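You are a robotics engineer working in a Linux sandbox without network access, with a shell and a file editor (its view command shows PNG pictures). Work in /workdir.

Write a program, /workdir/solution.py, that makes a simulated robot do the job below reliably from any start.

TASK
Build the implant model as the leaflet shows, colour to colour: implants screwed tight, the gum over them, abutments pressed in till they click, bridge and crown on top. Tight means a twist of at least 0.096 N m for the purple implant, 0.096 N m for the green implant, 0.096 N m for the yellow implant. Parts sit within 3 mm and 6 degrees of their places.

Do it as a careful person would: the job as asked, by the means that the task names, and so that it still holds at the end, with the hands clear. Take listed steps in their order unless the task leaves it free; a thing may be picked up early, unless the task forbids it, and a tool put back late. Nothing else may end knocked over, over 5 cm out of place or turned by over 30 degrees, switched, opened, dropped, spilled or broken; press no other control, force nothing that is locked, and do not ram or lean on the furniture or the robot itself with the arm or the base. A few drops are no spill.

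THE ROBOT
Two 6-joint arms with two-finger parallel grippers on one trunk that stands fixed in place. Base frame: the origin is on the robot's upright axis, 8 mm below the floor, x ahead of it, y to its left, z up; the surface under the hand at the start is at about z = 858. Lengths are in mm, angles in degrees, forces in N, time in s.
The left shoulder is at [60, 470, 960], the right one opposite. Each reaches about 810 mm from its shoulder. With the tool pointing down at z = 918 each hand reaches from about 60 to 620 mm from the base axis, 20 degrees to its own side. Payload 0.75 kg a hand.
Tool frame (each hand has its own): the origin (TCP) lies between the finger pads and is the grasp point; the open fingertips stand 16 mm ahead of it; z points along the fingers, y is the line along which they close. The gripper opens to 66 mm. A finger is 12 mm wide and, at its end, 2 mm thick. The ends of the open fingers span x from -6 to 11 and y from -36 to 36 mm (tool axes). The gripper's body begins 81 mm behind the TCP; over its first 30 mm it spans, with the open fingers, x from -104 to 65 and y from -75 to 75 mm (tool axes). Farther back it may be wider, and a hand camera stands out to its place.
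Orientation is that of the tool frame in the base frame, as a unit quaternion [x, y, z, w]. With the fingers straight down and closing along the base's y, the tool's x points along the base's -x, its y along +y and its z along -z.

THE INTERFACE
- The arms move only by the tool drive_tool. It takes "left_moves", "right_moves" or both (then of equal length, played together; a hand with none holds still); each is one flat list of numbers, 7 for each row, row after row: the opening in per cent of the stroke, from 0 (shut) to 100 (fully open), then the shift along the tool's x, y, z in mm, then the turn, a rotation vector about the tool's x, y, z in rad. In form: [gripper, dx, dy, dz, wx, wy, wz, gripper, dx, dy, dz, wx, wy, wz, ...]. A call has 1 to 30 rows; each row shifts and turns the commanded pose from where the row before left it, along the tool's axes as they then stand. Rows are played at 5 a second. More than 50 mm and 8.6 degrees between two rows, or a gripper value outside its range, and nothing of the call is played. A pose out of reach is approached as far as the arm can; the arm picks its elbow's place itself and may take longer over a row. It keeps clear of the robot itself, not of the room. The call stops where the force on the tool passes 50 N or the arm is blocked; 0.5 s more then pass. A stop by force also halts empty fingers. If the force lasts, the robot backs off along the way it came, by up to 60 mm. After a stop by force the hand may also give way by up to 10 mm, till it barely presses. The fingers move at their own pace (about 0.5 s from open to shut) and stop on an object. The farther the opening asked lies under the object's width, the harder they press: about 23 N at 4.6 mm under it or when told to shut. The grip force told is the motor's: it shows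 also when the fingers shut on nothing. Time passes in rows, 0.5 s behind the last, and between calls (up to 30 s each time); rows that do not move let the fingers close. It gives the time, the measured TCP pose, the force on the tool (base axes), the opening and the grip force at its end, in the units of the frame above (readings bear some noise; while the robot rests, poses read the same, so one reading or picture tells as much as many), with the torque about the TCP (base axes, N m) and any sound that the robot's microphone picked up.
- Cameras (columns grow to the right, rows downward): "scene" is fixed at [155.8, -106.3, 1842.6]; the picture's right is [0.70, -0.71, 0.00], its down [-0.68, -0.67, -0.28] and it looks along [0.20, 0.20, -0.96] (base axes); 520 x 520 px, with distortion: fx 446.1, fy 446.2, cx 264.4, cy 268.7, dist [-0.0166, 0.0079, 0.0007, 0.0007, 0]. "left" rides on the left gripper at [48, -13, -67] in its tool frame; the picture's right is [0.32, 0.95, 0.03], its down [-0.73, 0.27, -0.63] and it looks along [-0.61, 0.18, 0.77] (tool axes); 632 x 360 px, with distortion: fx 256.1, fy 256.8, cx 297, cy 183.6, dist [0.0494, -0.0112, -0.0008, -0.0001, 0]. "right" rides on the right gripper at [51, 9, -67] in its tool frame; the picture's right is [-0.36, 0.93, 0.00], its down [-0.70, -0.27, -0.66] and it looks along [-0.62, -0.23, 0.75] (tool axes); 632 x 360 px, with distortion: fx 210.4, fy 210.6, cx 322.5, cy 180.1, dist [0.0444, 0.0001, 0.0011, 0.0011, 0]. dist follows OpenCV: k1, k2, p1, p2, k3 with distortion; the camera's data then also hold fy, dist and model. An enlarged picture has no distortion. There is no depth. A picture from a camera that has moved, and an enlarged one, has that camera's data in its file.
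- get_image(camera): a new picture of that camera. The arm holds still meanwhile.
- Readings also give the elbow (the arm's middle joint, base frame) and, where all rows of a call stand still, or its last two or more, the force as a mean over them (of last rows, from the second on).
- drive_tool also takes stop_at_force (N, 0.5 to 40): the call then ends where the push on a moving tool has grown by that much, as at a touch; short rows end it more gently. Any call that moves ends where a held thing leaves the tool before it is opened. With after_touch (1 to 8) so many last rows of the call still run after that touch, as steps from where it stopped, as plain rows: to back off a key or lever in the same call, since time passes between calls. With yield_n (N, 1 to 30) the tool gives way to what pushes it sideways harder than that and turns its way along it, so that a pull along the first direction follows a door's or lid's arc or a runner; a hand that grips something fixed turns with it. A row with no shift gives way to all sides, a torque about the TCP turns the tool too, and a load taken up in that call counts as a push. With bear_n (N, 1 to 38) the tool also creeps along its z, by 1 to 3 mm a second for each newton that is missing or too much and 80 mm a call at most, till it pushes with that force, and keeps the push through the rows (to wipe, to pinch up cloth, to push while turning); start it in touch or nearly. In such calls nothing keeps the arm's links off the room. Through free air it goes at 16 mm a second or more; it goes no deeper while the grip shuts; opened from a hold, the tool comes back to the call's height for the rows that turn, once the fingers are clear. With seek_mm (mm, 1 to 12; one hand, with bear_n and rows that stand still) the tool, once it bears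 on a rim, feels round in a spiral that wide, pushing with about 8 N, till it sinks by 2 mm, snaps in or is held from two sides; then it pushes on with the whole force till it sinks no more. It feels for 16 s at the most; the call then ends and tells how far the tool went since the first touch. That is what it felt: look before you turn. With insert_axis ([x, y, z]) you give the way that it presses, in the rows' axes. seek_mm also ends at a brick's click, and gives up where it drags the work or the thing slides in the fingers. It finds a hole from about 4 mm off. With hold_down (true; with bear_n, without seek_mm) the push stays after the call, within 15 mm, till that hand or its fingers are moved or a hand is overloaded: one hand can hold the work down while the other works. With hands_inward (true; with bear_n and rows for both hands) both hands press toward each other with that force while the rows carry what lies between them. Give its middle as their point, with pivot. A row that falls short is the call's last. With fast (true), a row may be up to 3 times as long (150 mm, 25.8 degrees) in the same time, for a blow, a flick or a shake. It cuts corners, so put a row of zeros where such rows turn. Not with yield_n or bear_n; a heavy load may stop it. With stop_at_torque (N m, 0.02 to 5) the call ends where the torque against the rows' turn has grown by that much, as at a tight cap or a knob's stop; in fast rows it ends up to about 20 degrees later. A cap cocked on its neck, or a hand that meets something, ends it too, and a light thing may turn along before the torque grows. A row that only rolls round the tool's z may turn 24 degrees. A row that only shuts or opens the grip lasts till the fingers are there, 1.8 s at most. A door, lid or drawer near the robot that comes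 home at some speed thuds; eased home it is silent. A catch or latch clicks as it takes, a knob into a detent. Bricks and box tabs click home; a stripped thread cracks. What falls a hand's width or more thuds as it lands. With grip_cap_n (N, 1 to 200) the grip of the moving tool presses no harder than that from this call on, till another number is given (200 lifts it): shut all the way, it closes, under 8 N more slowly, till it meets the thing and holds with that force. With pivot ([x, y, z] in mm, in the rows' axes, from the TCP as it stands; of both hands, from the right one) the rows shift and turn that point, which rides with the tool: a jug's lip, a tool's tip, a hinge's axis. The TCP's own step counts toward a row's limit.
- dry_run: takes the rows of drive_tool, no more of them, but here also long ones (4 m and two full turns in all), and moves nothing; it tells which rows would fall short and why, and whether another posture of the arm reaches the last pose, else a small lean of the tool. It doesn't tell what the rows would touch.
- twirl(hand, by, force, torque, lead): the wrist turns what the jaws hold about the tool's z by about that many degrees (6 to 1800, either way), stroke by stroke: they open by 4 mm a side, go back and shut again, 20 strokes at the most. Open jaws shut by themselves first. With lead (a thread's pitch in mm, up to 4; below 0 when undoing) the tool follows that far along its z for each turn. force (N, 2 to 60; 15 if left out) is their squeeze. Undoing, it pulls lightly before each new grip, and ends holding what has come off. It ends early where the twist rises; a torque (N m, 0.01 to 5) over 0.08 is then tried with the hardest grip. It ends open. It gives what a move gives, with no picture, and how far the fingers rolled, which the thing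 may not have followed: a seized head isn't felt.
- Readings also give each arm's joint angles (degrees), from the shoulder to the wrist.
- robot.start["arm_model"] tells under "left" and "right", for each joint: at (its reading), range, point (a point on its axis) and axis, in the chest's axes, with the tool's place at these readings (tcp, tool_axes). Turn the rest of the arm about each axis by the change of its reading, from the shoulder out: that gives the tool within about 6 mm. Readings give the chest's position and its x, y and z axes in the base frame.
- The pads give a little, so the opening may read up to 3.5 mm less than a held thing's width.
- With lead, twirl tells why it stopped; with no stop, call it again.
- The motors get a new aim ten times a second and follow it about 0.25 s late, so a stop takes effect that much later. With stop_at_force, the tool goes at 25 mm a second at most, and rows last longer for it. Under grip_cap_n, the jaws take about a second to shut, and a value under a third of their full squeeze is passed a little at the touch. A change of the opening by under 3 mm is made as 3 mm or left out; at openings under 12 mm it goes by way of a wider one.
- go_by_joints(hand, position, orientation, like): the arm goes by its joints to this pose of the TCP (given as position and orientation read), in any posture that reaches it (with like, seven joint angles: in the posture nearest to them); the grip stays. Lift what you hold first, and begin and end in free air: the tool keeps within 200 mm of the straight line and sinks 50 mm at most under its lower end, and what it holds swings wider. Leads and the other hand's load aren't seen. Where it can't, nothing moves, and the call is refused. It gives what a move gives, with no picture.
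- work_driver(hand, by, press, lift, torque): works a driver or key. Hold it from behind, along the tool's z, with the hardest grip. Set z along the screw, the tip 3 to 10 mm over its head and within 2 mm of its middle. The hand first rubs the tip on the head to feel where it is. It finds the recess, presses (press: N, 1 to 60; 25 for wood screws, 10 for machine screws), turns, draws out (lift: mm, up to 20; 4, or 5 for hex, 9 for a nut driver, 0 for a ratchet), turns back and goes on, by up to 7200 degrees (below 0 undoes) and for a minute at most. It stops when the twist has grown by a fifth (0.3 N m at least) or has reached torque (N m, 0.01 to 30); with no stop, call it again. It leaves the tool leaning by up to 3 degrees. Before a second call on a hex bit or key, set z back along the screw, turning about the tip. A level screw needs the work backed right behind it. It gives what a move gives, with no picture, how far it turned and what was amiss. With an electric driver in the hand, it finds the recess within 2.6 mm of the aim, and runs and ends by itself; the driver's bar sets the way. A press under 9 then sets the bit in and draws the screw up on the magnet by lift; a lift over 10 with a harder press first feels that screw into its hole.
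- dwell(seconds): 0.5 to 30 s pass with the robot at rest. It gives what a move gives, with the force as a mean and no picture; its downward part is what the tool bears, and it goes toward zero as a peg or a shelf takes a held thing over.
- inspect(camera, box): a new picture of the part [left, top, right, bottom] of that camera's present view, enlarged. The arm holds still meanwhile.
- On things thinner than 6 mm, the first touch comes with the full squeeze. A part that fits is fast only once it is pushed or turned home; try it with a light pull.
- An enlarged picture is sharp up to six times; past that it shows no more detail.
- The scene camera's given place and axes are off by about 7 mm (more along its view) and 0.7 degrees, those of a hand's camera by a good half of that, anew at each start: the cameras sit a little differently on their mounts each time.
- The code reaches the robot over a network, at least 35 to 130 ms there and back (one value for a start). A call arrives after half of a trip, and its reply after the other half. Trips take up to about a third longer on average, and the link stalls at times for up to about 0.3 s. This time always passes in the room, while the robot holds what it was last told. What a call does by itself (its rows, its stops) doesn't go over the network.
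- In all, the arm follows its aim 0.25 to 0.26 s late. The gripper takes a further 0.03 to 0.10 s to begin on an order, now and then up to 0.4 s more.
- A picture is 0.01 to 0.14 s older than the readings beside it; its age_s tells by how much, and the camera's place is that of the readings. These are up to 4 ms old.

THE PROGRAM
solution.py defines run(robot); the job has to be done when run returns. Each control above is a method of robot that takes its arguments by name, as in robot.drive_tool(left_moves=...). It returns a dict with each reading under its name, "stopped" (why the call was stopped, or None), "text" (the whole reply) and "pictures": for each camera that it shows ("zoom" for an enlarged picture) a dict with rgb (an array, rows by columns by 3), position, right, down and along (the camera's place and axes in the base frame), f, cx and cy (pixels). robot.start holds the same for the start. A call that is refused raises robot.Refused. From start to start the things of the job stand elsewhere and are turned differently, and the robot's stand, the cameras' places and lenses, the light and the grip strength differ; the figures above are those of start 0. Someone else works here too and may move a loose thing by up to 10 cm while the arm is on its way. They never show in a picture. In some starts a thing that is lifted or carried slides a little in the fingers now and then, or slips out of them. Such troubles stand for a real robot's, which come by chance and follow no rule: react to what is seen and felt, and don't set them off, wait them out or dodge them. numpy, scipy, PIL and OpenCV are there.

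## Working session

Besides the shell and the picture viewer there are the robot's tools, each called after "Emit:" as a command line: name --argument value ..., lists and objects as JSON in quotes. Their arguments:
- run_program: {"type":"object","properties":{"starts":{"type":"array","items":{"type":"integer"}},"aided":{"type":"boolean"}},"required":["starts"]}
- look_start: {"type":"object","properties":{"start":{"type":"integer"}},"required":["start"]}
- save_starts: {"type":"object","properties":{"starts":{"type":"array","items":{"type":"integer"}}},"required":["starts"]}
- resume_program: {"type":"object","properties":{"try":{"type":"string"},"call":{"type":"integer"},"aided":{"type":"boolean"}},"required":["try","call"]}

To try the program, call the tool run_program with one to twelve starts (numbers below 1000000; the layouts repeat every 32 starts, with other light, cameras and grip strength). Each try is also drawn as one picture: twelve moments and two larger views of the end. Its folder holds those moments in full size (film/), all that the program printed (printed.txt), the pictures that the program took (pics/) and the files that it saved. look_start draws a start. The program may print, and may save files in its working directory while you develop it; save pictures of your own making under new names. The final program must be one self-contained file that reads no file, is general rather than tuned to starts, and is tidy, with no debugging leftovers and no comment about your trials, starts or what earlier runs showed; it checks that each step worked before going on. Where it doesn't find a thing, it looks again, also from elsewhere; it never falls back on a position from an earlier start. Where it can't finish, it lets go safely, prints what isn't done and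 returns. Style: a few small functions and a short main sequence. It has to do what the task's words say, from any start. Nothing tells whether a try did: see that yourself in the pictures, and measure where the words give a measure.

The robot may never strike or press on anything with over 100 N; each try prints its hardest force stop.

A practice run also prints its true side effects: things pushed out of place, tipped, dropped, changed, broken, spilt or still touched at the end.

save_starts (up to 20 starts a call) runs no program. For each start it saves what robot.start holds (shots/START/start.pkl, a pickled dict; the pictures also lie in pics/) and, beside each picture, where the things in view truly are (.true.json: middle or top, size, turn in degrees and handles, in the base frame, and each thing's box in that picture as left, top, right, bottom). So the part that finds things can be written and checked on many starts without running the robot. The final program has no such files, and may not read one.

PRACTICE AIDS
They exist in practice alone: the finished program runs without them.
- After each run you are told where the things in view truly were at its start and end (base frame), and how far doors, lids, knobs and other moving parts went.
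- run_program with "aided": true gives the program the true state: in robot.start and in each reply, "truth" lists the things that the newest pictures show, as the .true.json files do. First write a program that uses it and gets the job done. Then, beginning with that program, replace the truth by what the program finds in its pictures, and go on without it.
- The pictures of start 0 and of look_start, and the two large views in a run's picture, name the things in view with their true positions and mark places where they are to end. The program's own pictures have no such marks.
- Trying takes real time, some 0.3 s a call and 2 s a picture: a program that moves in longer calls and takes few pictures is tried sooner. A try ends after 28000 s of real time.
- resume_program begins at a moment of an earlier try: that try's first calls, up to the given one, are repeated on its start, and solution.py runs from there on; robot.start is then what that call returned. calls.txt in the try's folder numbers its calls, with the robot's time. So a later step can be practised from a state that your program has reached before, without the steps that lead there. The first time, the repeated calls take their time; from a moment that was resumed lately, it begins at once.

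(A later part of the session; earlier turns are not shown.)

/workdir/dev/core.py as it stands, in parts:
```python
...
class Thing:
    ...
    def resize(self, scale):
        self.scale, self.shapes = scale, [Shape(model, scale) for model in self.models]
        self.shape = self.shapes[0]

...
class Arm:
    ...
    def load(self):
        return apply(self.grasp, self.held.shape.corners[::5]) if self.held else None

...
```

Emit:
run_program --starts '[290,291,292,293,294,295,296,297,298,299,300,301]'

```text
start 290: the program ran to its end; ended at 1383 s after 886 calls; force stops 0; side effects: none; picture: runs/065_start290/film.png
truly, at the start (base frame, mm): gum mask middle [507.0, -304.0, 864.0], turned -167.0 degrees; single crown middle [536.0, 131.0, 873.0], turned -135.0 degrees; dental bridge middle [382.0, 352.0, 873.0], turned 172.0 degrees; purple implant middle [485.0, 105.0, 867.0], turned 23.0 degrees; green implant middle [408.0, 202.0, 868.0], turned -135.0 degrees; yellow implant middle [393.0, 298.0, 867.0], turned -26.0 degrees; green abutment middle [345.0, -259.0, 866.0], turned 147.0 degrees; yellow abutment middle [534.0, 93.0, 866.0], turned 3.0 degrees; purple abutment middle [476.0, 23.0, 871.0], turned 178.0 degrees; jawbone model middle [385.0, -45.0, 884.0], turned -102.0 degrees; abutment stand middle [387.0, -197.0, 880.0], turned -121.0 degrees; implant stand middle [379.0, 116.0, 874.0], turned -93.0 degrees; end lamp lower arm middle [649.0, -173.0, 1135.0], turned to 0.0 degrees (shut -30.0, open 30.0); end lamp swivel middle [616.0, -191.0, 903.0], turned to 0.0 degrees (shut -70.0, open 70.0); implant model leaflet middle [671.0, 106.0, 983.0], turned -97.0 degrees
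truly, at the end (base frame, mm): gum mask middle [376.0, -42.0, 917.0], turned -100.0 degrees; single crown middle [386.0, 16.0, 942.0], turned 82.0 degrees; dental bridge middle [374.0, -61.0, 942.0], turned -100.0 degrees; purple implant middle [380.0, -23.0, 903.0], turned 131.0 degrees; green implant middle [367.0, -99.0, 903.0], turned -137.0 degrees; yellow implant middle [387.0, 16.0, 903.0], turned -143.0 degrees; yellow abutment middle [387.0, 16.0, 929.0], turned -72.0 degrees; purple abutment middle [380.0, -23.0, 929.0], turned 66.0 degrees; abutment stand middle [387.0, -197.0, 880.0], turned -121.0 degrees; implant stand middle [379.0, 116.0, 874.0], turned -93.0 degrees; jawbone model middle [377.0, -42.0, 884.0], turned -100.0 degrees
truly, parts that move: end lamp lower arm turns from -30 (shut) to 30 (open) degrees: 0 at the start, 0 to 0 on the way, 0 at the end; end lamp swivel turns from -70 (shut) to 70 (open) degrees: 0 at the start, 0 to 0 on the way, 0 at the end; syringe screw plunger turns from 0 (shut) to 360 (open) degrees: -0 at the start, -0 to -0 on the way, -0 at the end; syringe screw plunger turns from 0 (shut) to 360 (open) degrees: 0 at the start, 0 to 0 on the way, 0 at the end; syringe screw plunger turns from 0 (shut) to 360 (open) degrees: 0 at the start, 0 to 0 on the way, 0 at the end; syringe screw plunger turns from 0 (shut) to 360 (open) degrees: -0 at the start, -0 to -0 on the way, -0 at the end; syringe screw plunger turns from 0 (shut) to 360 (open) degrees: 0 at the start, 0 to 0 on the way, 0 at the end; teaching lamp lower arm turns from -30 (shut) to 30 (open) degrees: 0 at the start, 0 to 0 on the way, 0 at the end

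start 291: the program ran to its end; ended at 1319 s after 807 calls; force stops 0; side effects: none; picture: runs/065_start291/film.png
truly, at the start (base frame, mm): gum mask middle [464.0, -271.0, 861.0], turned 5.0 degrees; single crown middle [481.0, 76.0, 870.0], turned -143.0 degrees; dental bridge middle [316.0, 306.0, 870.0], turned 81.0 degrees; purple implant middle [429.0, 279.0, 864.0], turned 135.0 degrees; green implant middle [481.0, 212.0, 865.0], turned -54.0 degrees; yellow implant middle [332.0, 126.0, 881.0], turned -152.0 degrees; green abutment middle [319.0, -144.0, 863.0], turned 148.0 degrees; yellow abutment middle [456.0, -74.0, 864.0], turned -55.0 degrees; purple abutment middle [519.0, -180.0, 863.0], turned -129.0 degrees; implant stand middle [384.0, 138.0, 871.0], turned -79.0 degrees; jawbone model middle [387.0, -13.0, 881.0], turned -84.0 degrees; abutment stand middle [427.0, -177.0, 864.0], turned -65.0 degrees; implant model leaflet middle [632.0, 168.0, 983.0], turned -78.0 degrees; end lamp lower arm middle [674.0, -94.0, 1132.0], turned to 0.0 degrees (shut -30.0, open 30.0); end lamp swivel middle [646.0, -119.0, 900.0], turned to 0.0 degrees (shut -70.0, open 70.0)
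truly, at the end (base frame, mm): gum mask middle [380.0, -7.0, 915.0], turned -84.0 degrees; single crown middle [374.0, 51.0, 939.0], turned -85.0 degrees; dental bridge middle [381.0, -27.0, 939.0], turned -84.0 degrees; purple implant middle [378.0, 12.0, 900.0], turned -103.0 degrees; green implant middle [385.0, -66.0, 900.0], turned -151.0 degrees; yellow implant middle [374.0, 51.0, 900.0], turned -101.0 degrees; green abutment middle [385.0, -66.0, 927.0], turned -164.0 degrees; implant stand middle [384.0, 138.0, 871.0], turned -78.0 degrees; jawbone model middle [380.0, -7.0, 881.0], turned -85.0 degrees; abutment stand middle [427.0, -177.0, 864.0], turned -65.0 degrees
truly, parts that move: end lamp lower arm turns from -30 (shut) to 30 (open) degrees: 0 at the start, 0 to 0 on the way, 0 at the end; end lamp swivel turns from -70 (shut) to 70 (open) degrees: 0 at the start, 0 to 0 on the way, 0 at the end; teaching lamp lower arm turns from -30 (shut) to 30 (open) degrees: 0 at the start, 0 to 0 on the way, 0 at the end; syringe screw plunger turns from 0 (shut) to 360 (open) degrees: 0 at the start, 0 to 0 on the way, 0 at the end; syringe screw plunger turns from 0 (shut) to 360 (open) degrees: 0 at the start, 0 to 0 on the way, 0 at the end; syringe screw plunger turns from 0 (shut) to 360 (open) degrees: -0 at the start, -0 to -0 on the way, -0 at the end; syringe screw plunger turns from 0 (shut) to 360 (open) degrees: 0 at the start, 0 to 0 on the way, 0 at the end; syringe screw plunger turns from 0 (shut) to 360 (open) degrees: 0 at the start, 0 to 0 on the way, 0 at the end

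start 292: the program ran to its end; ended at 1444 s after 936 calls; force stops 0; side effects: none; picture: runs/065_start292/film.png
truly, at the start (base frame, mm): gum mask middle [405.0, -241.0, 859.0], turned -21.0 degrees; single crown middle [471.0, 443.0, 868.0], turned -104.0 degrees; dental bridge middle [350.0, 363.0, 868.0], turned 80.0 degrees; purple implant middle [525.0, 182.0, 862.0], turned -72.0 degrees; green implant middle [501.0, 268.0, 862.0], turned 44.0 degrees; yellow implant middle [491.0, 50.0, 862.0], turned 154.0 degrees; green abutment middle [545.0, -66.0, 861.0], turned -134.0 degrees; yellow abutment middle [475.0, -202.0, 866.0], turned -1.0 degrees; purple abutment middle [515.0, -128.0, 861.0], turned -110.0 degrees; jawbone model middle [401.0, 34.0, 880.0], turned -92.0 degrees; abutment stand middle [407.0, -128.0, 861.0], turned -93.0 degrees; implant stand middle [425.0, 198.0, 869.0], turned -89.0 degrees; end lamp lower arm middle [670.0, -90.0, 1129.0], turned to 0.0 degrees (shut -30.0, open 30.0); implant model leaflet middle [657.0, 168.0, 978.0], turned -96.0 degrees; end lamp swivel middle [638.0, -110.0, 897.0], turned to 0.0 degrees (shut -70.0, open 70.0)
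truly, at the end (base frame, mm): gum mask middle [397.0, 35.0, 915.0], turned -92.0 degrees; single crown middle [400.0, 97.0, 941.0], turned -93.0 degrees; dental bridge middle [396.0, 15.0, 941.0], turned -93.0 degrees; purple implant middle [398.0, 56.0, 900.0], turned 24.0 degrees; green implant middle [394.0, -27.0, 900.0], turned 11.0 degrees; yellow implant middle [400.0, 97.0, 900.0], turned 5.0 degrees; implant stand middle [403.0, 212.0, 869.0], turned -89.0 degrees; abutment stand middle [407.0, -128.0, 861.0], turned -93.0 degrees; jawbone model middle [397.0, 35.0, 880.0], turned -93.0 degrees
truly, parts that move: end lamp lower arm turns from -30 (shut) to 30 (open) degrees: 0 at the start, 0 to 0 on the way, 0 at the end; end lamp swivel turns from -70 (shut) to 70 (open) degrees: 0 at the start, 0 to 0 on the way, 0 at the end; teaching lamp lower arm turns from -30 (shut) to 30 (open) degrees: 0 at the start, 0 to 0 on the way, 0 at the end; teaching lamp swivel turns from -70 (shut) to 70 (open) degrees: -0 at the start, -0 to -0 on the way, -0 at the end; syringe screw plunger turns from 0 (shut) to 360 (open) degrees: -0 at the start, -0 to -0 on the way, -0 at the end; syringe screw plunger turns from 0 (shut) to 360 (open) degrees: 0 at the start, 0 to 0 on the way, 0 at the end; syringe screw plunger turns from 0 (shut) to 360 (open) degrees: 0 at the start, 0 to 0 on the way, 0 at the end; syringe screw plunger turns from 0 (shut) to 360 (open) degrees: 0 at the start, 0 to 0 on the way, 0 at the end

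start 293: the program ran to its end; ended at 1459 s after 955 calls; force stops 0; side effects: none; picture: runs/065_start293/film.png
truly, at the start (base frame, mm): gum mask middle [509.0, -274.0, 860.0], turned 13.0 degrees; single crown middle [460.0, 287.0, 869.0], turned 103.0 degrees; dental bridge middle [398.0, 211.0, 869.0], turned -5.0 degrees; purple implant middle [394.0, 75.0, 863.0], turned -22.0 degrees; green implant middle [350.0, 284.0, 864.0], turned 153.0 degrees; yellow implant middle [452.0, 351.0, 863.0], turned -80.0 degrees; green abutment middle [395.0, -283.0, 862.0], turned 110.0 degrees; yellow abutment middle [478.0, -217.0, 866.0], turned -61.0 degrees; purple abutment middle [604.0, -67.0, 862.0], turned 130.0 degrees; implant stand middle [406.0, 129.0, 870.0], turned -75.0 degrees; abutment stand middle [496.0, -177.0, 863.0], turned -73.0 degrees; jawbone model middle [451.0, -35.0, 880.0], turned -80.0 degrees; implant model leaflet middle [662.0, 147.0, 978.0], turned -88.0 degrees; end lamp lower arm middle [741.0, -99.0, 1131.0], turned to 0.0 degrees (shut -30.0, open 30.0); end lamp swivel middle [715.0, -126.0, 899.0], turned to 0.0 degrees (shut -70.0, open 70.0)
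truly, at the end (base frame, mm): gum mask middle [436.0, -30.0, 914.0], turned -77.0 degrees; single crown middle [423.0, 27.0, 938.0], turned -77.0 degrees; dental bridge middle [441.0, -49.0, 938.0], turned -77.0 degrees; purple implant middle [432.0, -11.0, 899.0], turned 55.0 degrees; green implant middle [450.0, -87.0, 899.0], turned 160.0 degrees; purple abutment middle [432.0, -11.0, 925.0], turned 9.0 degrees; implant stand middle [407.0, 155.0, 870.0], turned -75.0 degrees; jawbone model middle [437.0, -30.0, 880.0], turned -77.0 degrees
truly, parts that move: end lamp lower arm turns from -30 (shut) to 30 (open) degrees: 0 at the start, 0 to 0 on the way, 0 at the end; end lamp swivel turns from -70 (shut) to 70 (open) degrees: 0 at the start, 0 to 0 on the way, 0 at the end; teaching lamp lower arm turns from -30 (shut) to 30 (open) degrees: 0 at the start, 0 to 0 on the way, 0 at the end; syringe screw plunger turns from 0 (shut) to 360 (open) degrees: 0 at the start, 0 to 0 on the way, 0 at the end; syringe screw plunger turns from 0 (shut) to 360 (open) degrees: 0 at the start, 0 to 0 on the way, 0 at the end; syringe screw plunger turns from 0 (shut) to 360 (open) degrees: 0 at the start, 0 to 0 on the way, 0 at the end; syringe screw plunger turns from 0 (shut) to 360 (open) degrees: 0 at the start, 0 to 0 on the way, 0 at the end; syringe screw plunger turns from 0 (shut) to 360 (open) degrees: 0 at the start, 0 to 0 on the way, 0 at the end

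start 294: the program ran to its end; ended at 1311 s after 766 calls; force stops 0; side effects: none; picture: runs/065_start294/film.png
truly, at the start (base frame, mm): gum mask middle [401.0, -402.0, 850.0], turned -24.0 degrees; single crown middle [530.0, 107.0, 859.0], turned 94.0 degrees; dental bridge middle [486.0, 244.0, 859.0], turned -126.0 degrees; purple implant middle [398.0, 4.0, 853.0], turned -79.0 degrees; green implant middle [553.0, -248.0, 854.0], turned -132.0 degrees; yellow implant middle [433.0, 143.0, 853.0], turned 102.0 degrees; green abutment middle [326.0, -259.0, 852.0], turned -145.0 degrees; yellow abutment middle [427.0, -330.0, 852.0], turned 81.0 degrees; purple abutment middle [512.0, -150.0, 852.0], turned -180.0 degrees; implant stand middle [493.0, 29.0, 861.0], turned -112.0 degrees; jawbone model middle [439.0, -130.0, 871.0], turned -100.0 degrees; abutment stand middle [426.0, -292.0, 853.0], turned -92.0 degrees; end lamp lower arm middle [691.0, -288.0, 1120.0], turned to 0.0 degrees (shut -30.0, open 30.0); implant model leaflet middle [712.0, -13.0, 972.0], turned -94.0 degrees; end lamp swivel middle [657.0, -304.0, 888.0], turned to 0.0 degrees (shut -70.0, open 70.0)
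truly, at the end (base frame, mm): gum mask middle [434.0, -130.0, 907.0], turned -98.0 degrees; single crown middle [444.0, -68.0, 933.0], turned 83.0 degrees; dental bridge middle [432.0, -150.0, 933.0], turned 82.0 degrees; purple implant middle [438.0, -110.0, 891.0], turned 84.0 degrees; yellow implant middle [444.0, -68.0, 891.0], turned -47.0 degrees; jawbone model middle [435.0, -130.0, 871.0], turned -98.0 degrees; abutment stand middle [447.0, -275.0, 853.0], turned -91.0 degrees
truly, parts that move: end lamp lower arm turns from -30 (shut) to 30 (open) degrees: 0 at the start, 0 to 0 on the way, 0 at the end; end lamp swivel turns from -70 (shut) to 70 (open) degrees: 0 at the start, 0 to 0 on the way, 0 at the end; syringe screw plunger turns from 0 (shut) to 360 (open) degrees: 0 at the start, 0 to 0 on the way, 0 at the end; syringe screw plunger turns from 0 (shut) to 360 (open) degrees: -0 at the start, -0 to -0 on the way, -0 at the end; syringe screw plunger turns from 0 (shut) to 360 (open) degrees: -0 at the start, -0 to -0 on the way, -0 at the end; teaching lamp lower arm turns from -30 (shut) to 30 (open) degrees: 0 at the start, 0 to 0 on the way, 0 at the end; teaching lamp swivel turns from -70 (shut) to 70 (open) degrees: -0 at the start, -0 to -0 on the way, -0 at the end; syringe screw plunger turns from 0 (shut) to 360 (open) degrees: 0 at the start, 0 to 0 on the way, 0 at the end

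start 295: the program ran to its end; ended at 1519 s after 1009 calls; force stops 0; side effects: none; picture: runs/065_start295/film.png
truly, at the start (base frame, mm): gum mask middle [405.0, -295.0, 859.0], turned -2.0 degrees; single crown middle [432.0, 319.0, 868.0], turned 17.0 degrees; dental bridge middle [492.0, 195.0, 868.0], turned 1.0 degrees; purple implant middle [330.0, 38.0, 862.0], turned 180.0 degrees; green implant middle [529.0, 284.0, 863.0], turned -80.0 degrees; yellow implant middle [519.0, -61.0, 862.0], turned 148.0 degrees; green abutment middle [480.0, -239.0, 862.0], turned -69.0 degrees; yellow abutment middle [485.0, 32.0, 861.0], turned -144.0 degrees; purple abutment middle [527.0, -273.0, 867.0], turned 176.0 degrees; abutment stand middle [406.0, -190.0, 862.0], turned -91.0 degrees; jawbone model middle [413.0, -46.0, 879.0], turned -93.0 degrees; implant stand middle [445.0, 124.0, 875.0], turned -168.0 degrees; end lamp lower arm middle [681.0, -174.0, 1130.0], turned to 0.0 degrees (shut -30.0, open 30.0); end lamp swivel middle [649.0, -194.0, 898.0], turned to 0.0 degrees (shut -70.0, open 70.0); implant model leaflet middle [676.0, 72.0, 982.0], turned -95.0 degrees
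truly, at the end (base frame, mm): gum mask middle [408.0, -44.0, 913.0], turned -91.0 degrees; single crown middle [409.0, 16.0, 938.0], turned -92.0 degrees; dental bridge middle [407.0, -63.0, 938.0], turned -92.0 degrees; purple implant middle [408.0, -24.0, 899.0], turned -75.0 degrees; green implant middle [406.0, -103.0, 899.0], turned -115.0 degrees; green abutment middle [406.0, -103.0, 925.0], turned 170.0 degrees; yellow abutment middle [409.0, 16.0, 925.0], turned -102.0 degrees; purple abutment middle [408.0, -24.0, 925.0], turned 164.0 degrees; abutment stand middle [406.0, -190.0, 862.0], turned -91.0 degrees; jawbone model middle [408.0, -43.0, 879.0], turned -92.0 degrees; implant stand middle [445.0, 124.0, 875.0], turned -168.0 degrees
truly, parts that move: end lamp lower arm turns from -30 (shut) to 30 (open) degrees: 0 at the start, 0 to 0 on the way, 0 at the end; end lamp swivel turns from -70 (shut) to 70 (open) degrees: 0 at the start, 0 to 0 on the way, 0 at the end; syringe screw plunger turns from 0 (shut) to 360 (open) degrees: 0 at the start, 0 to 0 on the way, 0 at the end; syringe screw plunger turns from 0 (shut) to 360 (open) degrees: 0 at the start, 0 to 0 on the way, 0 at the end; syringe screw plunger turns from 0 (shut) to 360 (open) degrees: 0 at the start, 0 to 0 on the way, 0 at the end; teaching lamp swivel turns from -70 (shut) to 70 (open) degrees: -0 at the start, -0 to -0 on the way, -0 at the end; syringe screw plunger turns from 0 (shut) to 360 (open) degrees: 0 at the start, 0 to 0 on the way, 0 at the end

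start 296: the program ran to its end; ended at 1699 s after 1089 calls; force stops 0; side effects: none; picture: runs/065_start296/film.png
truly, at the start (base frame, mm): gum mask middle [597.0, -315.0, 849.0], turned -170.0 degrees; single crown middle [467.0, 213.0, 858.0], turned -25.0 degrees; dental bridge middle [561.0, 291.0, 858.0], turned -71.0 degrees; purple implant middle [408.0, 243.0, 852.0], turned 111.0 degrees; green implant middle [400.0, -20.0, 852.0], turned -141.0 degrees; yellow implant middle [423.0, -75.0, 852.0], turned 83.0 degrees; green abutment middle [634.0, -252.0, 851.0], turned -130.0 degrees; yellow abutment middle [625.0, -50.0, 851.0], turned -58.0 degrees; purple abutment middle [462.0, -223.0, 851.0], turned 46.0 degrees; implant stand middle [486.0, 84.0, 859.0], turned -87.0 degrees; jawbone model middle [498.0, -85.0, 870.0], turned -84.0 degrees; abutment stand middle [534.0, -247.0, 851.0], turned -82.0 degrees
truly, at the end (base frame, mm): gum mask middle [488.0, -86.0, 906.0], turned -81.0 degrees; single crown middle [479.0, -24.0, 932.0], turned -81.0 degrees; dental bridge middle [492.0, -107.0, 932.0], turned -81.0 degrees; purple implant middle [485.0, -65.0, 890.0], turned -41.0 degrees; green implant middle [498.0, -148.0, 890.0], turned -17.0 degrees; yellow implant middle [479.0, -24.0, 890.0], turned 75.0 degrees; yellow abutment middle [479.0, -24.0, 919.0], turned 86.0 degrees; purple abutment middle [485.0, -65.0, 919.0], turned 171.0 degrees
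truly, parts that move: end lamp swivel turns from -70 (shut) to 70 (open) degrees: 0 at the start, 0 to 0 on the way, 0 at the end; end lamp lower arm turns from -30 (shut) to 30 (open) degrees: 0 at the start, 0 to 0 on the way, 0 at the end; teaching lamp swivel turns from -70 (shut) to 70 (open) degrees: -0 at the start, -0 to -0 on the way, -0 at the end; syringe screw plunger turns from 0 (shut) to 360 (open) degrees: 0 at the start, 0 to 0 on the way, 0 at the end; syringe screw plunger turns from 0 (shut) to 360 (open) degrees: 0 at the start, 0 to 0 on the way, 0 at the end; syringe screw plunger turns from 0 (shut) to 360 (open) degrees: 0 at the start, 0 to 0 on the way, 0 at the end

start 297: the program ran to its end; ended at 1568 s after 936 calls; force stops 0; side effects: none; picture: runs/065_start297/film.png
truly, at the start (base frame, mm): gum mask middle [376.0, -290.0, 855.0], turned -8.0 degrees; single crown middle [501.0, 162.0, 863.0], turned 143.0 degrees; dental bridge middle [506.0, 310.0, 863.0], turned 151.0 degrees; purple implant middle [446.0, 230.0, 858.0], turned -104.0 degrees; green implant middle [525.0, -97.0, 858.0], turned 47.0 degrees; yellow implant middle [386.0, 83.0, 857.0], turned 112.0 degrees; green abutment middle [539.0, 25.0, 857.0], turned -168.0 degrees; yellow abutment middle [345.0, -125.0, 857.0], turned -41.0 degrees; purple abutment middle [315.0, -281.0, 860.0], turned 46.0 degrees; abutment stand middle [412.0, -224.0, 871.0], turned -137.0 degrees; jawbone model middle [429.0, -60.0, 875.0], turned -101.0 degrees; implant stand middle [476.0, 99.0, 865.0], turned -101.0 degrees; end lamp lower arm middle [678.0, -223.0, 1125.0], turned to 0.0 degrees (shut -30.0, open 30.0); end lamp swivel middle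 [644.0, -238.0, 893.0], turned to 0.0 degrees (shut -70.0, open 70.0)
truly, at the end (base frame, mm): gum mask middle [424.0, -62.0, 909.0], turned -100.0 degrees; single crown middle [435.0, -3.0, 934.0], turned -101.0 degrees; dental bridge middle [421.0, -82.0, 934.0], turned -100.0 degrees; purple implant middle [428.0, -43.0, 895.0], turned -156.0 degrees; yellow implant middle [435.0, -3.0, 895.0], turned -117.0 degrees; green abutment middle [414.0, -122.0, 922.0], turned 146.0 degrees; yellow abutment middle [435.0, -3.0, 921.0], turned 8.0 degrees; abutment stand middle [412.0, -224.0, 871.0], turned -137.0 degrees; jawbone model middle [424.0, -63.0, 875.0], turned -100.0 degrees
truly, parts that move: end lamp lower arm turns from -30 (shut) to 30 (open) degrees: 0 at the start, 0 to 0 on the way, 0 at the end; end lamp swivel turns from -70 (shut) to 70 (open) degrees: 0 at the start, 0 to 0 on the way, 0 at the end; teaching lamp lower arm turns from -30 (shut) to 30 (open) degrees: 0 at the start, 0 to 0 on the way, 0 at the end; teaching lamp swivel turns from -70 (shut) to 70 (open) degrees: -0 at the start, -0 to -0 on the way, -0 at the end; syringe screw plunger turns from 0 (shut) to 360 (open) degrees: -0 at the start, -0 to -0 on the way, -0 at the end; syringe screw plunger turns from 0 (shut) to 360 (open) degrees: -0 at the start, -0 to -0 on the way, -0 at the end; syringe screw plunger turns from 0 (shut) to 360 (open) degrees: 0 at the start, 0 to 0 on the way, 0 at the end

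start 298: the program ran to its end; ended at 1160 s after 742 calls; force stops 0; side effects: none; picture: runs/065_start298/film.png
truly, at the start (base frame, mm): gum mask middle [390.0, -242.0, 864.0], turned -13.0 degrees; single crown middle [433.0, 348.0, 872.0], turned 22.0 degrees; dental bridge middle [341.0, 282.0, 872.0], turned 178.0 degrees; purple implant middle [464.0, 290.0, 867.0], turned 117.0 degrees; green implant middle [455.0, 80.0, 867.0], turned -83.0 degrees; yellow implant middle [324.0, 340.0, 866.0], turned -38.0 degrees; green abutment middle [533.0, -120.0, 865.0], turned -108.0 degrees; yellow abutment middle [474.0, -228.0, 871.0], turned -95.0 degrees; purple abutment middle [436.0, -199.0, 865.0], turned -140.0 degrees; jawbone model middle [360.0, 35.0, 884.0], turned -93.0 degrees; implant stand middle [388.0, 204.0, 874.0], turned -85.0 degrees; abutment stand middle [443.0, -155.0, 866.0], turned -110.0 degrees; end lamp lower arm middle [634.0, -84.0, 1134.0], turned to 0.0 degrees (shut -30.0, open 30.0); implant model leaflet middle [612.0, 223.0, 986.0], turned -90.0 degrees; end lamp swivel middle [603.0, -105.0, 902.0], turned to 0.0 degrees (shut -70.0, open 70.0)
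truly, at the end (base frame, mm): gum mask middle [360.0, 38.0, 918.0], turned -93.0 degrees; single crown middle [363.0, 99.0, 944.0], turned -93.0 degrees; dental bridge middle [359.0, 19.0, 944.0], turned 87.0 degrees; purple implant middle [361.0, 59.0, 904.0], turned -53.0 degrees; green implant middle [357.0, -22.0, 904.0], turned -32.0 degrees; yellow implant middle [363.0, 99.0, 904.0], turned -50.0 degrees; yellow abutment middle [363.0, 99.0, 931.0], turned -36.0 degrees; purple abutment middle [361.0, 59.0, 931.0], turned -72.0 degrees; jawbone model middle [360.0, 39.0, 884.0], turned -93.0 degrees; implant stand middle [388.0, 204.0, 874.0], turned -85.0 degrees; abutment stand middle [443.0, -155.0, 866.0], turned -110.0 degrees
truly, parts that move: end lamp lower arm turns from -30 (shut) to 30 (open) degrees: 0 at the start, 0 to 0 on the way, 0 at the end; end lamp swivel turns from -70 (shut) to 70 (open) degrees: 0 at the start, 0 to 0 on the way, 0 at the end; teaching lamp lower arm turns from -30 (shut) to 30 (open) degrees: 0 at the start, 0 to 0 on the way, 0 at the end; teaching lamp swivel turns from -70 (shut) to 70 (open) degrees: -0 at the start, -0 to -0 on the way, -0 at the end; syringe screw plunger turns from 0 (shut) to 360 (open) degrees: 0 at the start, 0 to 0 on the way, 0 at the end; syringe screw plunger turns from 0 (shut) to 360 (open) degrees: 0 at the start, 0 to 0 on the way, 0 at the end; syringe screw plunger turns from 0 (shut) to 360 (open) degrees: -0 at the start, -0 to -0 on the way, -0 at the end; syringe screw plunger turns from 0 (shut) to 360 (open) degrees: 0 at the start, 0 to 0 on the way, 0 at the end

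start 299: the program ran to its end; ended at 1396 s after 830 calls; force stops 0; side effects: none; picture: runs/065_start299/film.png
truly, at the start (base frame, mm): gum mask middle [485.0, -407.0, 859.0], turned 156.0 degrees; single crown middle [521.0, -121.0, 867.0], turned -72.0 degrees; dental bridge middle [470.0, 304.0, 867.0], turned 17.0 degrees; purple implant middle [442.0, 106.0, 861.0], turned -129.0 degrees; green implant middle [334.0, -137.0, 862.0], turned 138.0 degrees; yellow implant middle [480.0, 185.0, 861.0], turned -96.0 degrees; green abutment middle [368.0, -360.0, 861.0], turned 38.0 degrees; yellow abutment middle [526.0, -301.0, 860.0], turned -109.0 degrees; purple abutment middle [525.0, -213.0, 861.0], turned 1.0 degrees; implant stand middle [458.0, 29.0, 874.0], turned -157.0 degrees; jawbone model middle [427.0, -126.0, 878.0], turned -96.0 degrees; abutment stand middle [434.0, -298.0, 874.0], turned -41.0 degrees; end lamp lower arm middle [690.0, -267.0, 1129.0], turned to 0.0 degrees (shut -30.0, open 30.0); implant model leaflet middle [707.0, 21.0, 977.0], turned -102.0 degrees; end lamp swivel middle [657.0, -285.0, 897.0], turned to 0.0 degrees (shut -70.0, open 70.0)
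truly, at the end (base frame, mm): gum mask middle [424.0, -126.0, 911.0], turned -96.0 degrees; single crown middle [429.0, -68.0, 936.0], turned -95.0 degrees; dental bridge middle [421.0, -145.0, 936.0], turned -96.0 degrees; purple implant middle [425.0, -106.0, 897.0], turned 150.0 degrees; green implant middle [418.0, -184.0, 897.0], turned -153.0 degrees; yellow implant middle [429.0, -68.0, 897.0], turned -129.0 degrees; jawbone model middle [424.0, -126.0, 878.0], turned -96.0 degrees; abutment stand middle [434.0, -298.0, 874.0], turned -5.0 degrees
truly, parts that move: end lamp lower arm turns from -30 (shut) to 30 (open) degrees: 0 at the start, 0 to 0 on the way, 0 at the end; end lamp swivel turns from -70 (shut) to 70 (open) degrees: 0 at the start, 0 to 0 on the way, 0 at the end; teaching lamp lower arm turns from -30 (shut) to 30 (open) degrees: 0 at the start, 0 to 0 on the way, 0 at the end; teaching lamp swivel turns from -70 (shut) to 70 (open) degrees: -0 at the start, -0 to -0 on the way, -0 at the end; syringe screw plunger turns from 0 (shut) to 360 (open) degrees: -0 at the start, -0 to -0 on the way, -0 at the end; syringe screw plunger turns from 0 (shut) to 360 (open) degrees: 0 at the start, 0 to 0 on the way, 0 at the end; syringe screw plunger turns from 0 (shut) to 360 (open) degrees: 0 at the start, 0 to 0 on the way, 0 at the end; syringe screw plunger turns from 0 (shut) to 360 (open) degrees: 0 at the start, 0 to 0 on the way, 0 at the end

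start 300: the program ran to its end; ended at 1518 s after 973 calls; force stops 0; side effects: none; picture: runs/065_start300/film.png
truly, at the start (base frame, mm): gum mask middle [433.0, -254.0, 852.0], turned -12.0 degrees; single crown middle [390.0, 350.0, 861.0], turned -116.0 degrees; dental bridge middle [470.0, 235.0, 861.0], turned 176.0 degrees; purple implant middle [358.0, 269.0, 855.0], turned -137.0 degrees; green implant middle [511.0, 347.0, 856.0], turned -96.0 degrees; yellow implant middle [352.0, 140.0, 855.0], turned -171.0 degrees; green abutment middle [563.0, -238.0, 854.0], turned -69.0 degrees; yellow abutment middle [526.0, -212.0, 854.0], turned -64.0 degrees; purple abutment middle [537.0, -63.0, 860.0], turned -47.0 degrees; implant stand middle [454.0, 164.0, 862.0], turned -97.0 degrees; jawbone model middle [424.0, -15.0, 873.0], turned -93.0 degrees; abutment stand middle [434.0, -175.0, 855.0], turned -90.0 degrees
truly, at the end (base frame, mm): gum mask middle [417.0, -12.0, 908.0], turned -93.0 degrees; single crown middle [419.0, 49.0, 933.0], turned 88.0 degrees; dental bridge middle [415.0, -32.0, 933.0], turned 87.0 degrees; purple implant middle [417.0, 8.0, 893.0], turned 160.0 degrees; green implant middle [413.0, -73.0, 893.0], turned 123.0 degrees; yellow implant middle [419.0, 49.0, 893.0], turned -137.0 degrees; abutment stand middle [434.0, -175.0, 855.0], turned -90.0 degrees; jawbone model middle [416.0, -12.0, 873.0], turned -93.0 degrees; implant stand middle [454.0, 164.0, 862.0], turned -97.0 degrees
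truly, parts that move: end lamp swivel turns from -70 (shut) to 70 (open) degrees: 0 at the start, 0 to 0 on the way, 0 at the end; end lamp lower arm turns from -30 (shut) to 30 (open) degrees: 0 at the start, 0 to 0 on the way, 0 at the end; syringe screw plunger turns from 0 (shut) to 360 (open) degrees: 0 at the start, 0 to 0 on the way, 0 at the end; syringe screw plunger turns from 0 (shut) to 360 (open) degrees: 0 at the start, 0 to 0 on the way, 0 at the end; syringe screw plunger turns from 0 (shut) to 360 (open) degrees: 0 at the start, 0 to 0 on the way, 0 at the end; syringe screw plunger turns from 0 (shut) to 360 (open) degrees: 0 at the start, 0 to 0 on the way, 0 at the end; syringe screw plunger turns from 0 (shut) to 360 (open) degrees: 0 at the start, 0 to 0 on the way, 0 at the end; teaching lamp swivel turns from -70 (shut) to 70 (open) degrees: -0 at the start, -0 to -0 on the way, -0 at the end

start 301: the program ran to its end; ended at 1411 s after 902 calls; force stops 0; side effects: none; picture: runs/065_start301/film.png
truly, at the start (base frame, mm): gum mask middle [392.0, -259.0, 861.0], turned -27.0 degrees; single crown middle [431.0, 268.0, 870.0], turned -147.0 degrees; dental bridge middle [550.0, -9.0, 870.0], turned -110.0 degrees; purple implant middle [443.0, 210.0, 864.0], turned -20.0 degrees; green implant middle [547.0, 317.0, 864.0], turned 54.0 degrees; yellow implant middle [497.0, 374.0, 864.0], turned -171.0 degrees; green abutment middle [363.0, 42.0, 863.0], turned -114.0 degrees; yellow abutment middle [478.0, -224.0, 863.0], turned 74.0 degrees; purple abutment middle [547.0, -91.0, 863.0], turned 77.0 degrees; jawbone model middle [438.0, -6.0, 881.0], turned -101.0 degrees; implant stand middle [493.0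, 157.0, 877.0], turned -156.0 degrees; abutment stand middle [453.0, -177.0, 864.0], turned -94.0 degrees; end lamp lower arm middle [686.0, -167.0, 1132.0], turned to 0.0 degrees (shut -30.0, open 30.0)
truly, at the end (base frame, mm): gum mask middle [425.0, 4.0, 914.0], turned -98.0 degrees; single crown middle [433.0, 63.0, 938.0], turned -98.0 degrees; dental bridge middle [423.0, -15.0, 938.0], turned -98.0 degrees; purple implant middle [428.0, 24.0, 900.0], turned -75.0 degrees; green implant middle [418.0, -53.0, 900.0], turned 11.0 degrees; green abutment middle [418.0, -53.0, 926.0], turned -165.0 degrees; abutment stand middle [453.0, -177.0, 864.0], turned -94.0 degrees; jawbone model middle [426.0, 5.0, 881.0], turned -98.0 degrees
truly, parts that move: end lamp lower arm turns from -30 (shut) to 30 (open) degrees: 0 at the start, 0 to 0 on the way, 0 at the end; end lamp swivel turns from -70 (shut) to 70 (open) degrees: 0 at the start, 0 to 0 on the way, 0 at the end; teaching lamp swivel turns from -70 (shut) to 70 (open) degrees: -0 at the start, -0 to -0 on the way, -0 at the end; syringe screw plunger turns from 0 (shut) to 360 (open) degrees: 0 at the start, 0 to 0 on the way, 0 at the end; syringe screw plunger turns from 0 (shut) to 360 (open) degrees: 0 at the start, 0 to 0 on the way, 0 at the end; syringe screw plunger turns from 0 (shut) to 360 (open) degrees: 0 at the start, 0 to 0 on the way, 0 at the end
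```

```bash
cd /workdir; cat runs/065_*/printed.txt | wc -c; python - <<'EOF'
import glob,cv2,json,numpy as np
rows=[]
for d,p in (('064_start284',[445,-158,882]),('065_start299',[434,-298,874]),('064_start278',[410,-198,880])):
    d='/workdir/runs/'+d;c=json.load(open(d+'/pics/000_scene.json'));v=np.array(p)-c['position']
    u=np.array([v@c['right'],v@c['down']])/(v@c['along'])*c['f']+[c['cx'],c['cy']]
    fs=sorted(glob.glob(d+'/film/*.png'));r=[]
    for f in (fs[1],fs[-1]):
        im=cv2.resize(cv2.getRectSubPix(cv2.imread(f),(170,170),tuple(u)),(200,200),interpolation=cv2.INTER_CUBIC)
        cv2.putText(im,d[-3:]+' '+f.split('_')[-1][:-4],(4,16),0,.5,(0,0,255),2);r.append(im)
    rows+=r
ims=[]
for d in sorted(glob.glob('/workdir/runs/065_*')):
    f=sorted(glob.glob(d+'/pics/*_zoom.png'),key=lambda f:int(f.split('/')[-1].split('_')[0]))[-1]
    im=cv2.resize(cv2.imread(f),(300,171));cv2.putText(im,d[-3:],(4,16),0,.55,(0,0,255),2);ims.append(im)
cv2.imwrite('/workdir/tmp/m.png',np.vstack([np.hstack(rows)]+[np.hstack(ims[i:i+4]) for i in range(0,12,4)]))
EOF
```

```text
0
```

View /workdir/tmp/m.png

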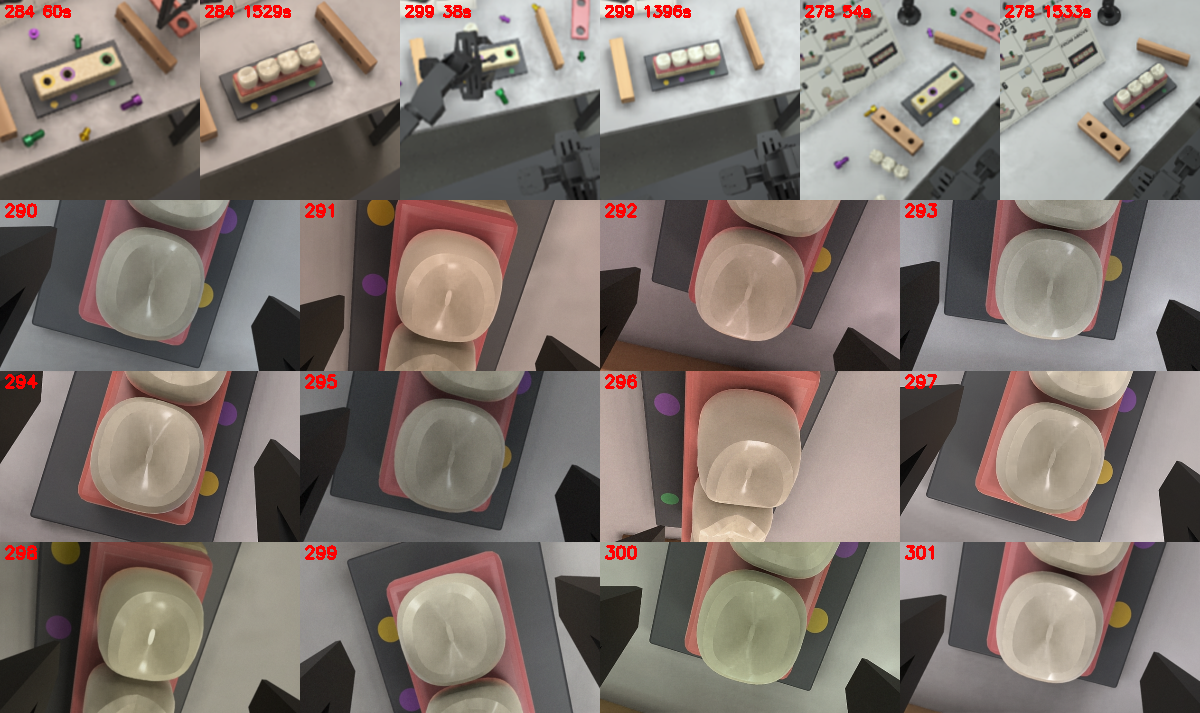

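```bash
cd /workdir; cmp solution.py tmp/final_064.py
```

```text
(no output)
```

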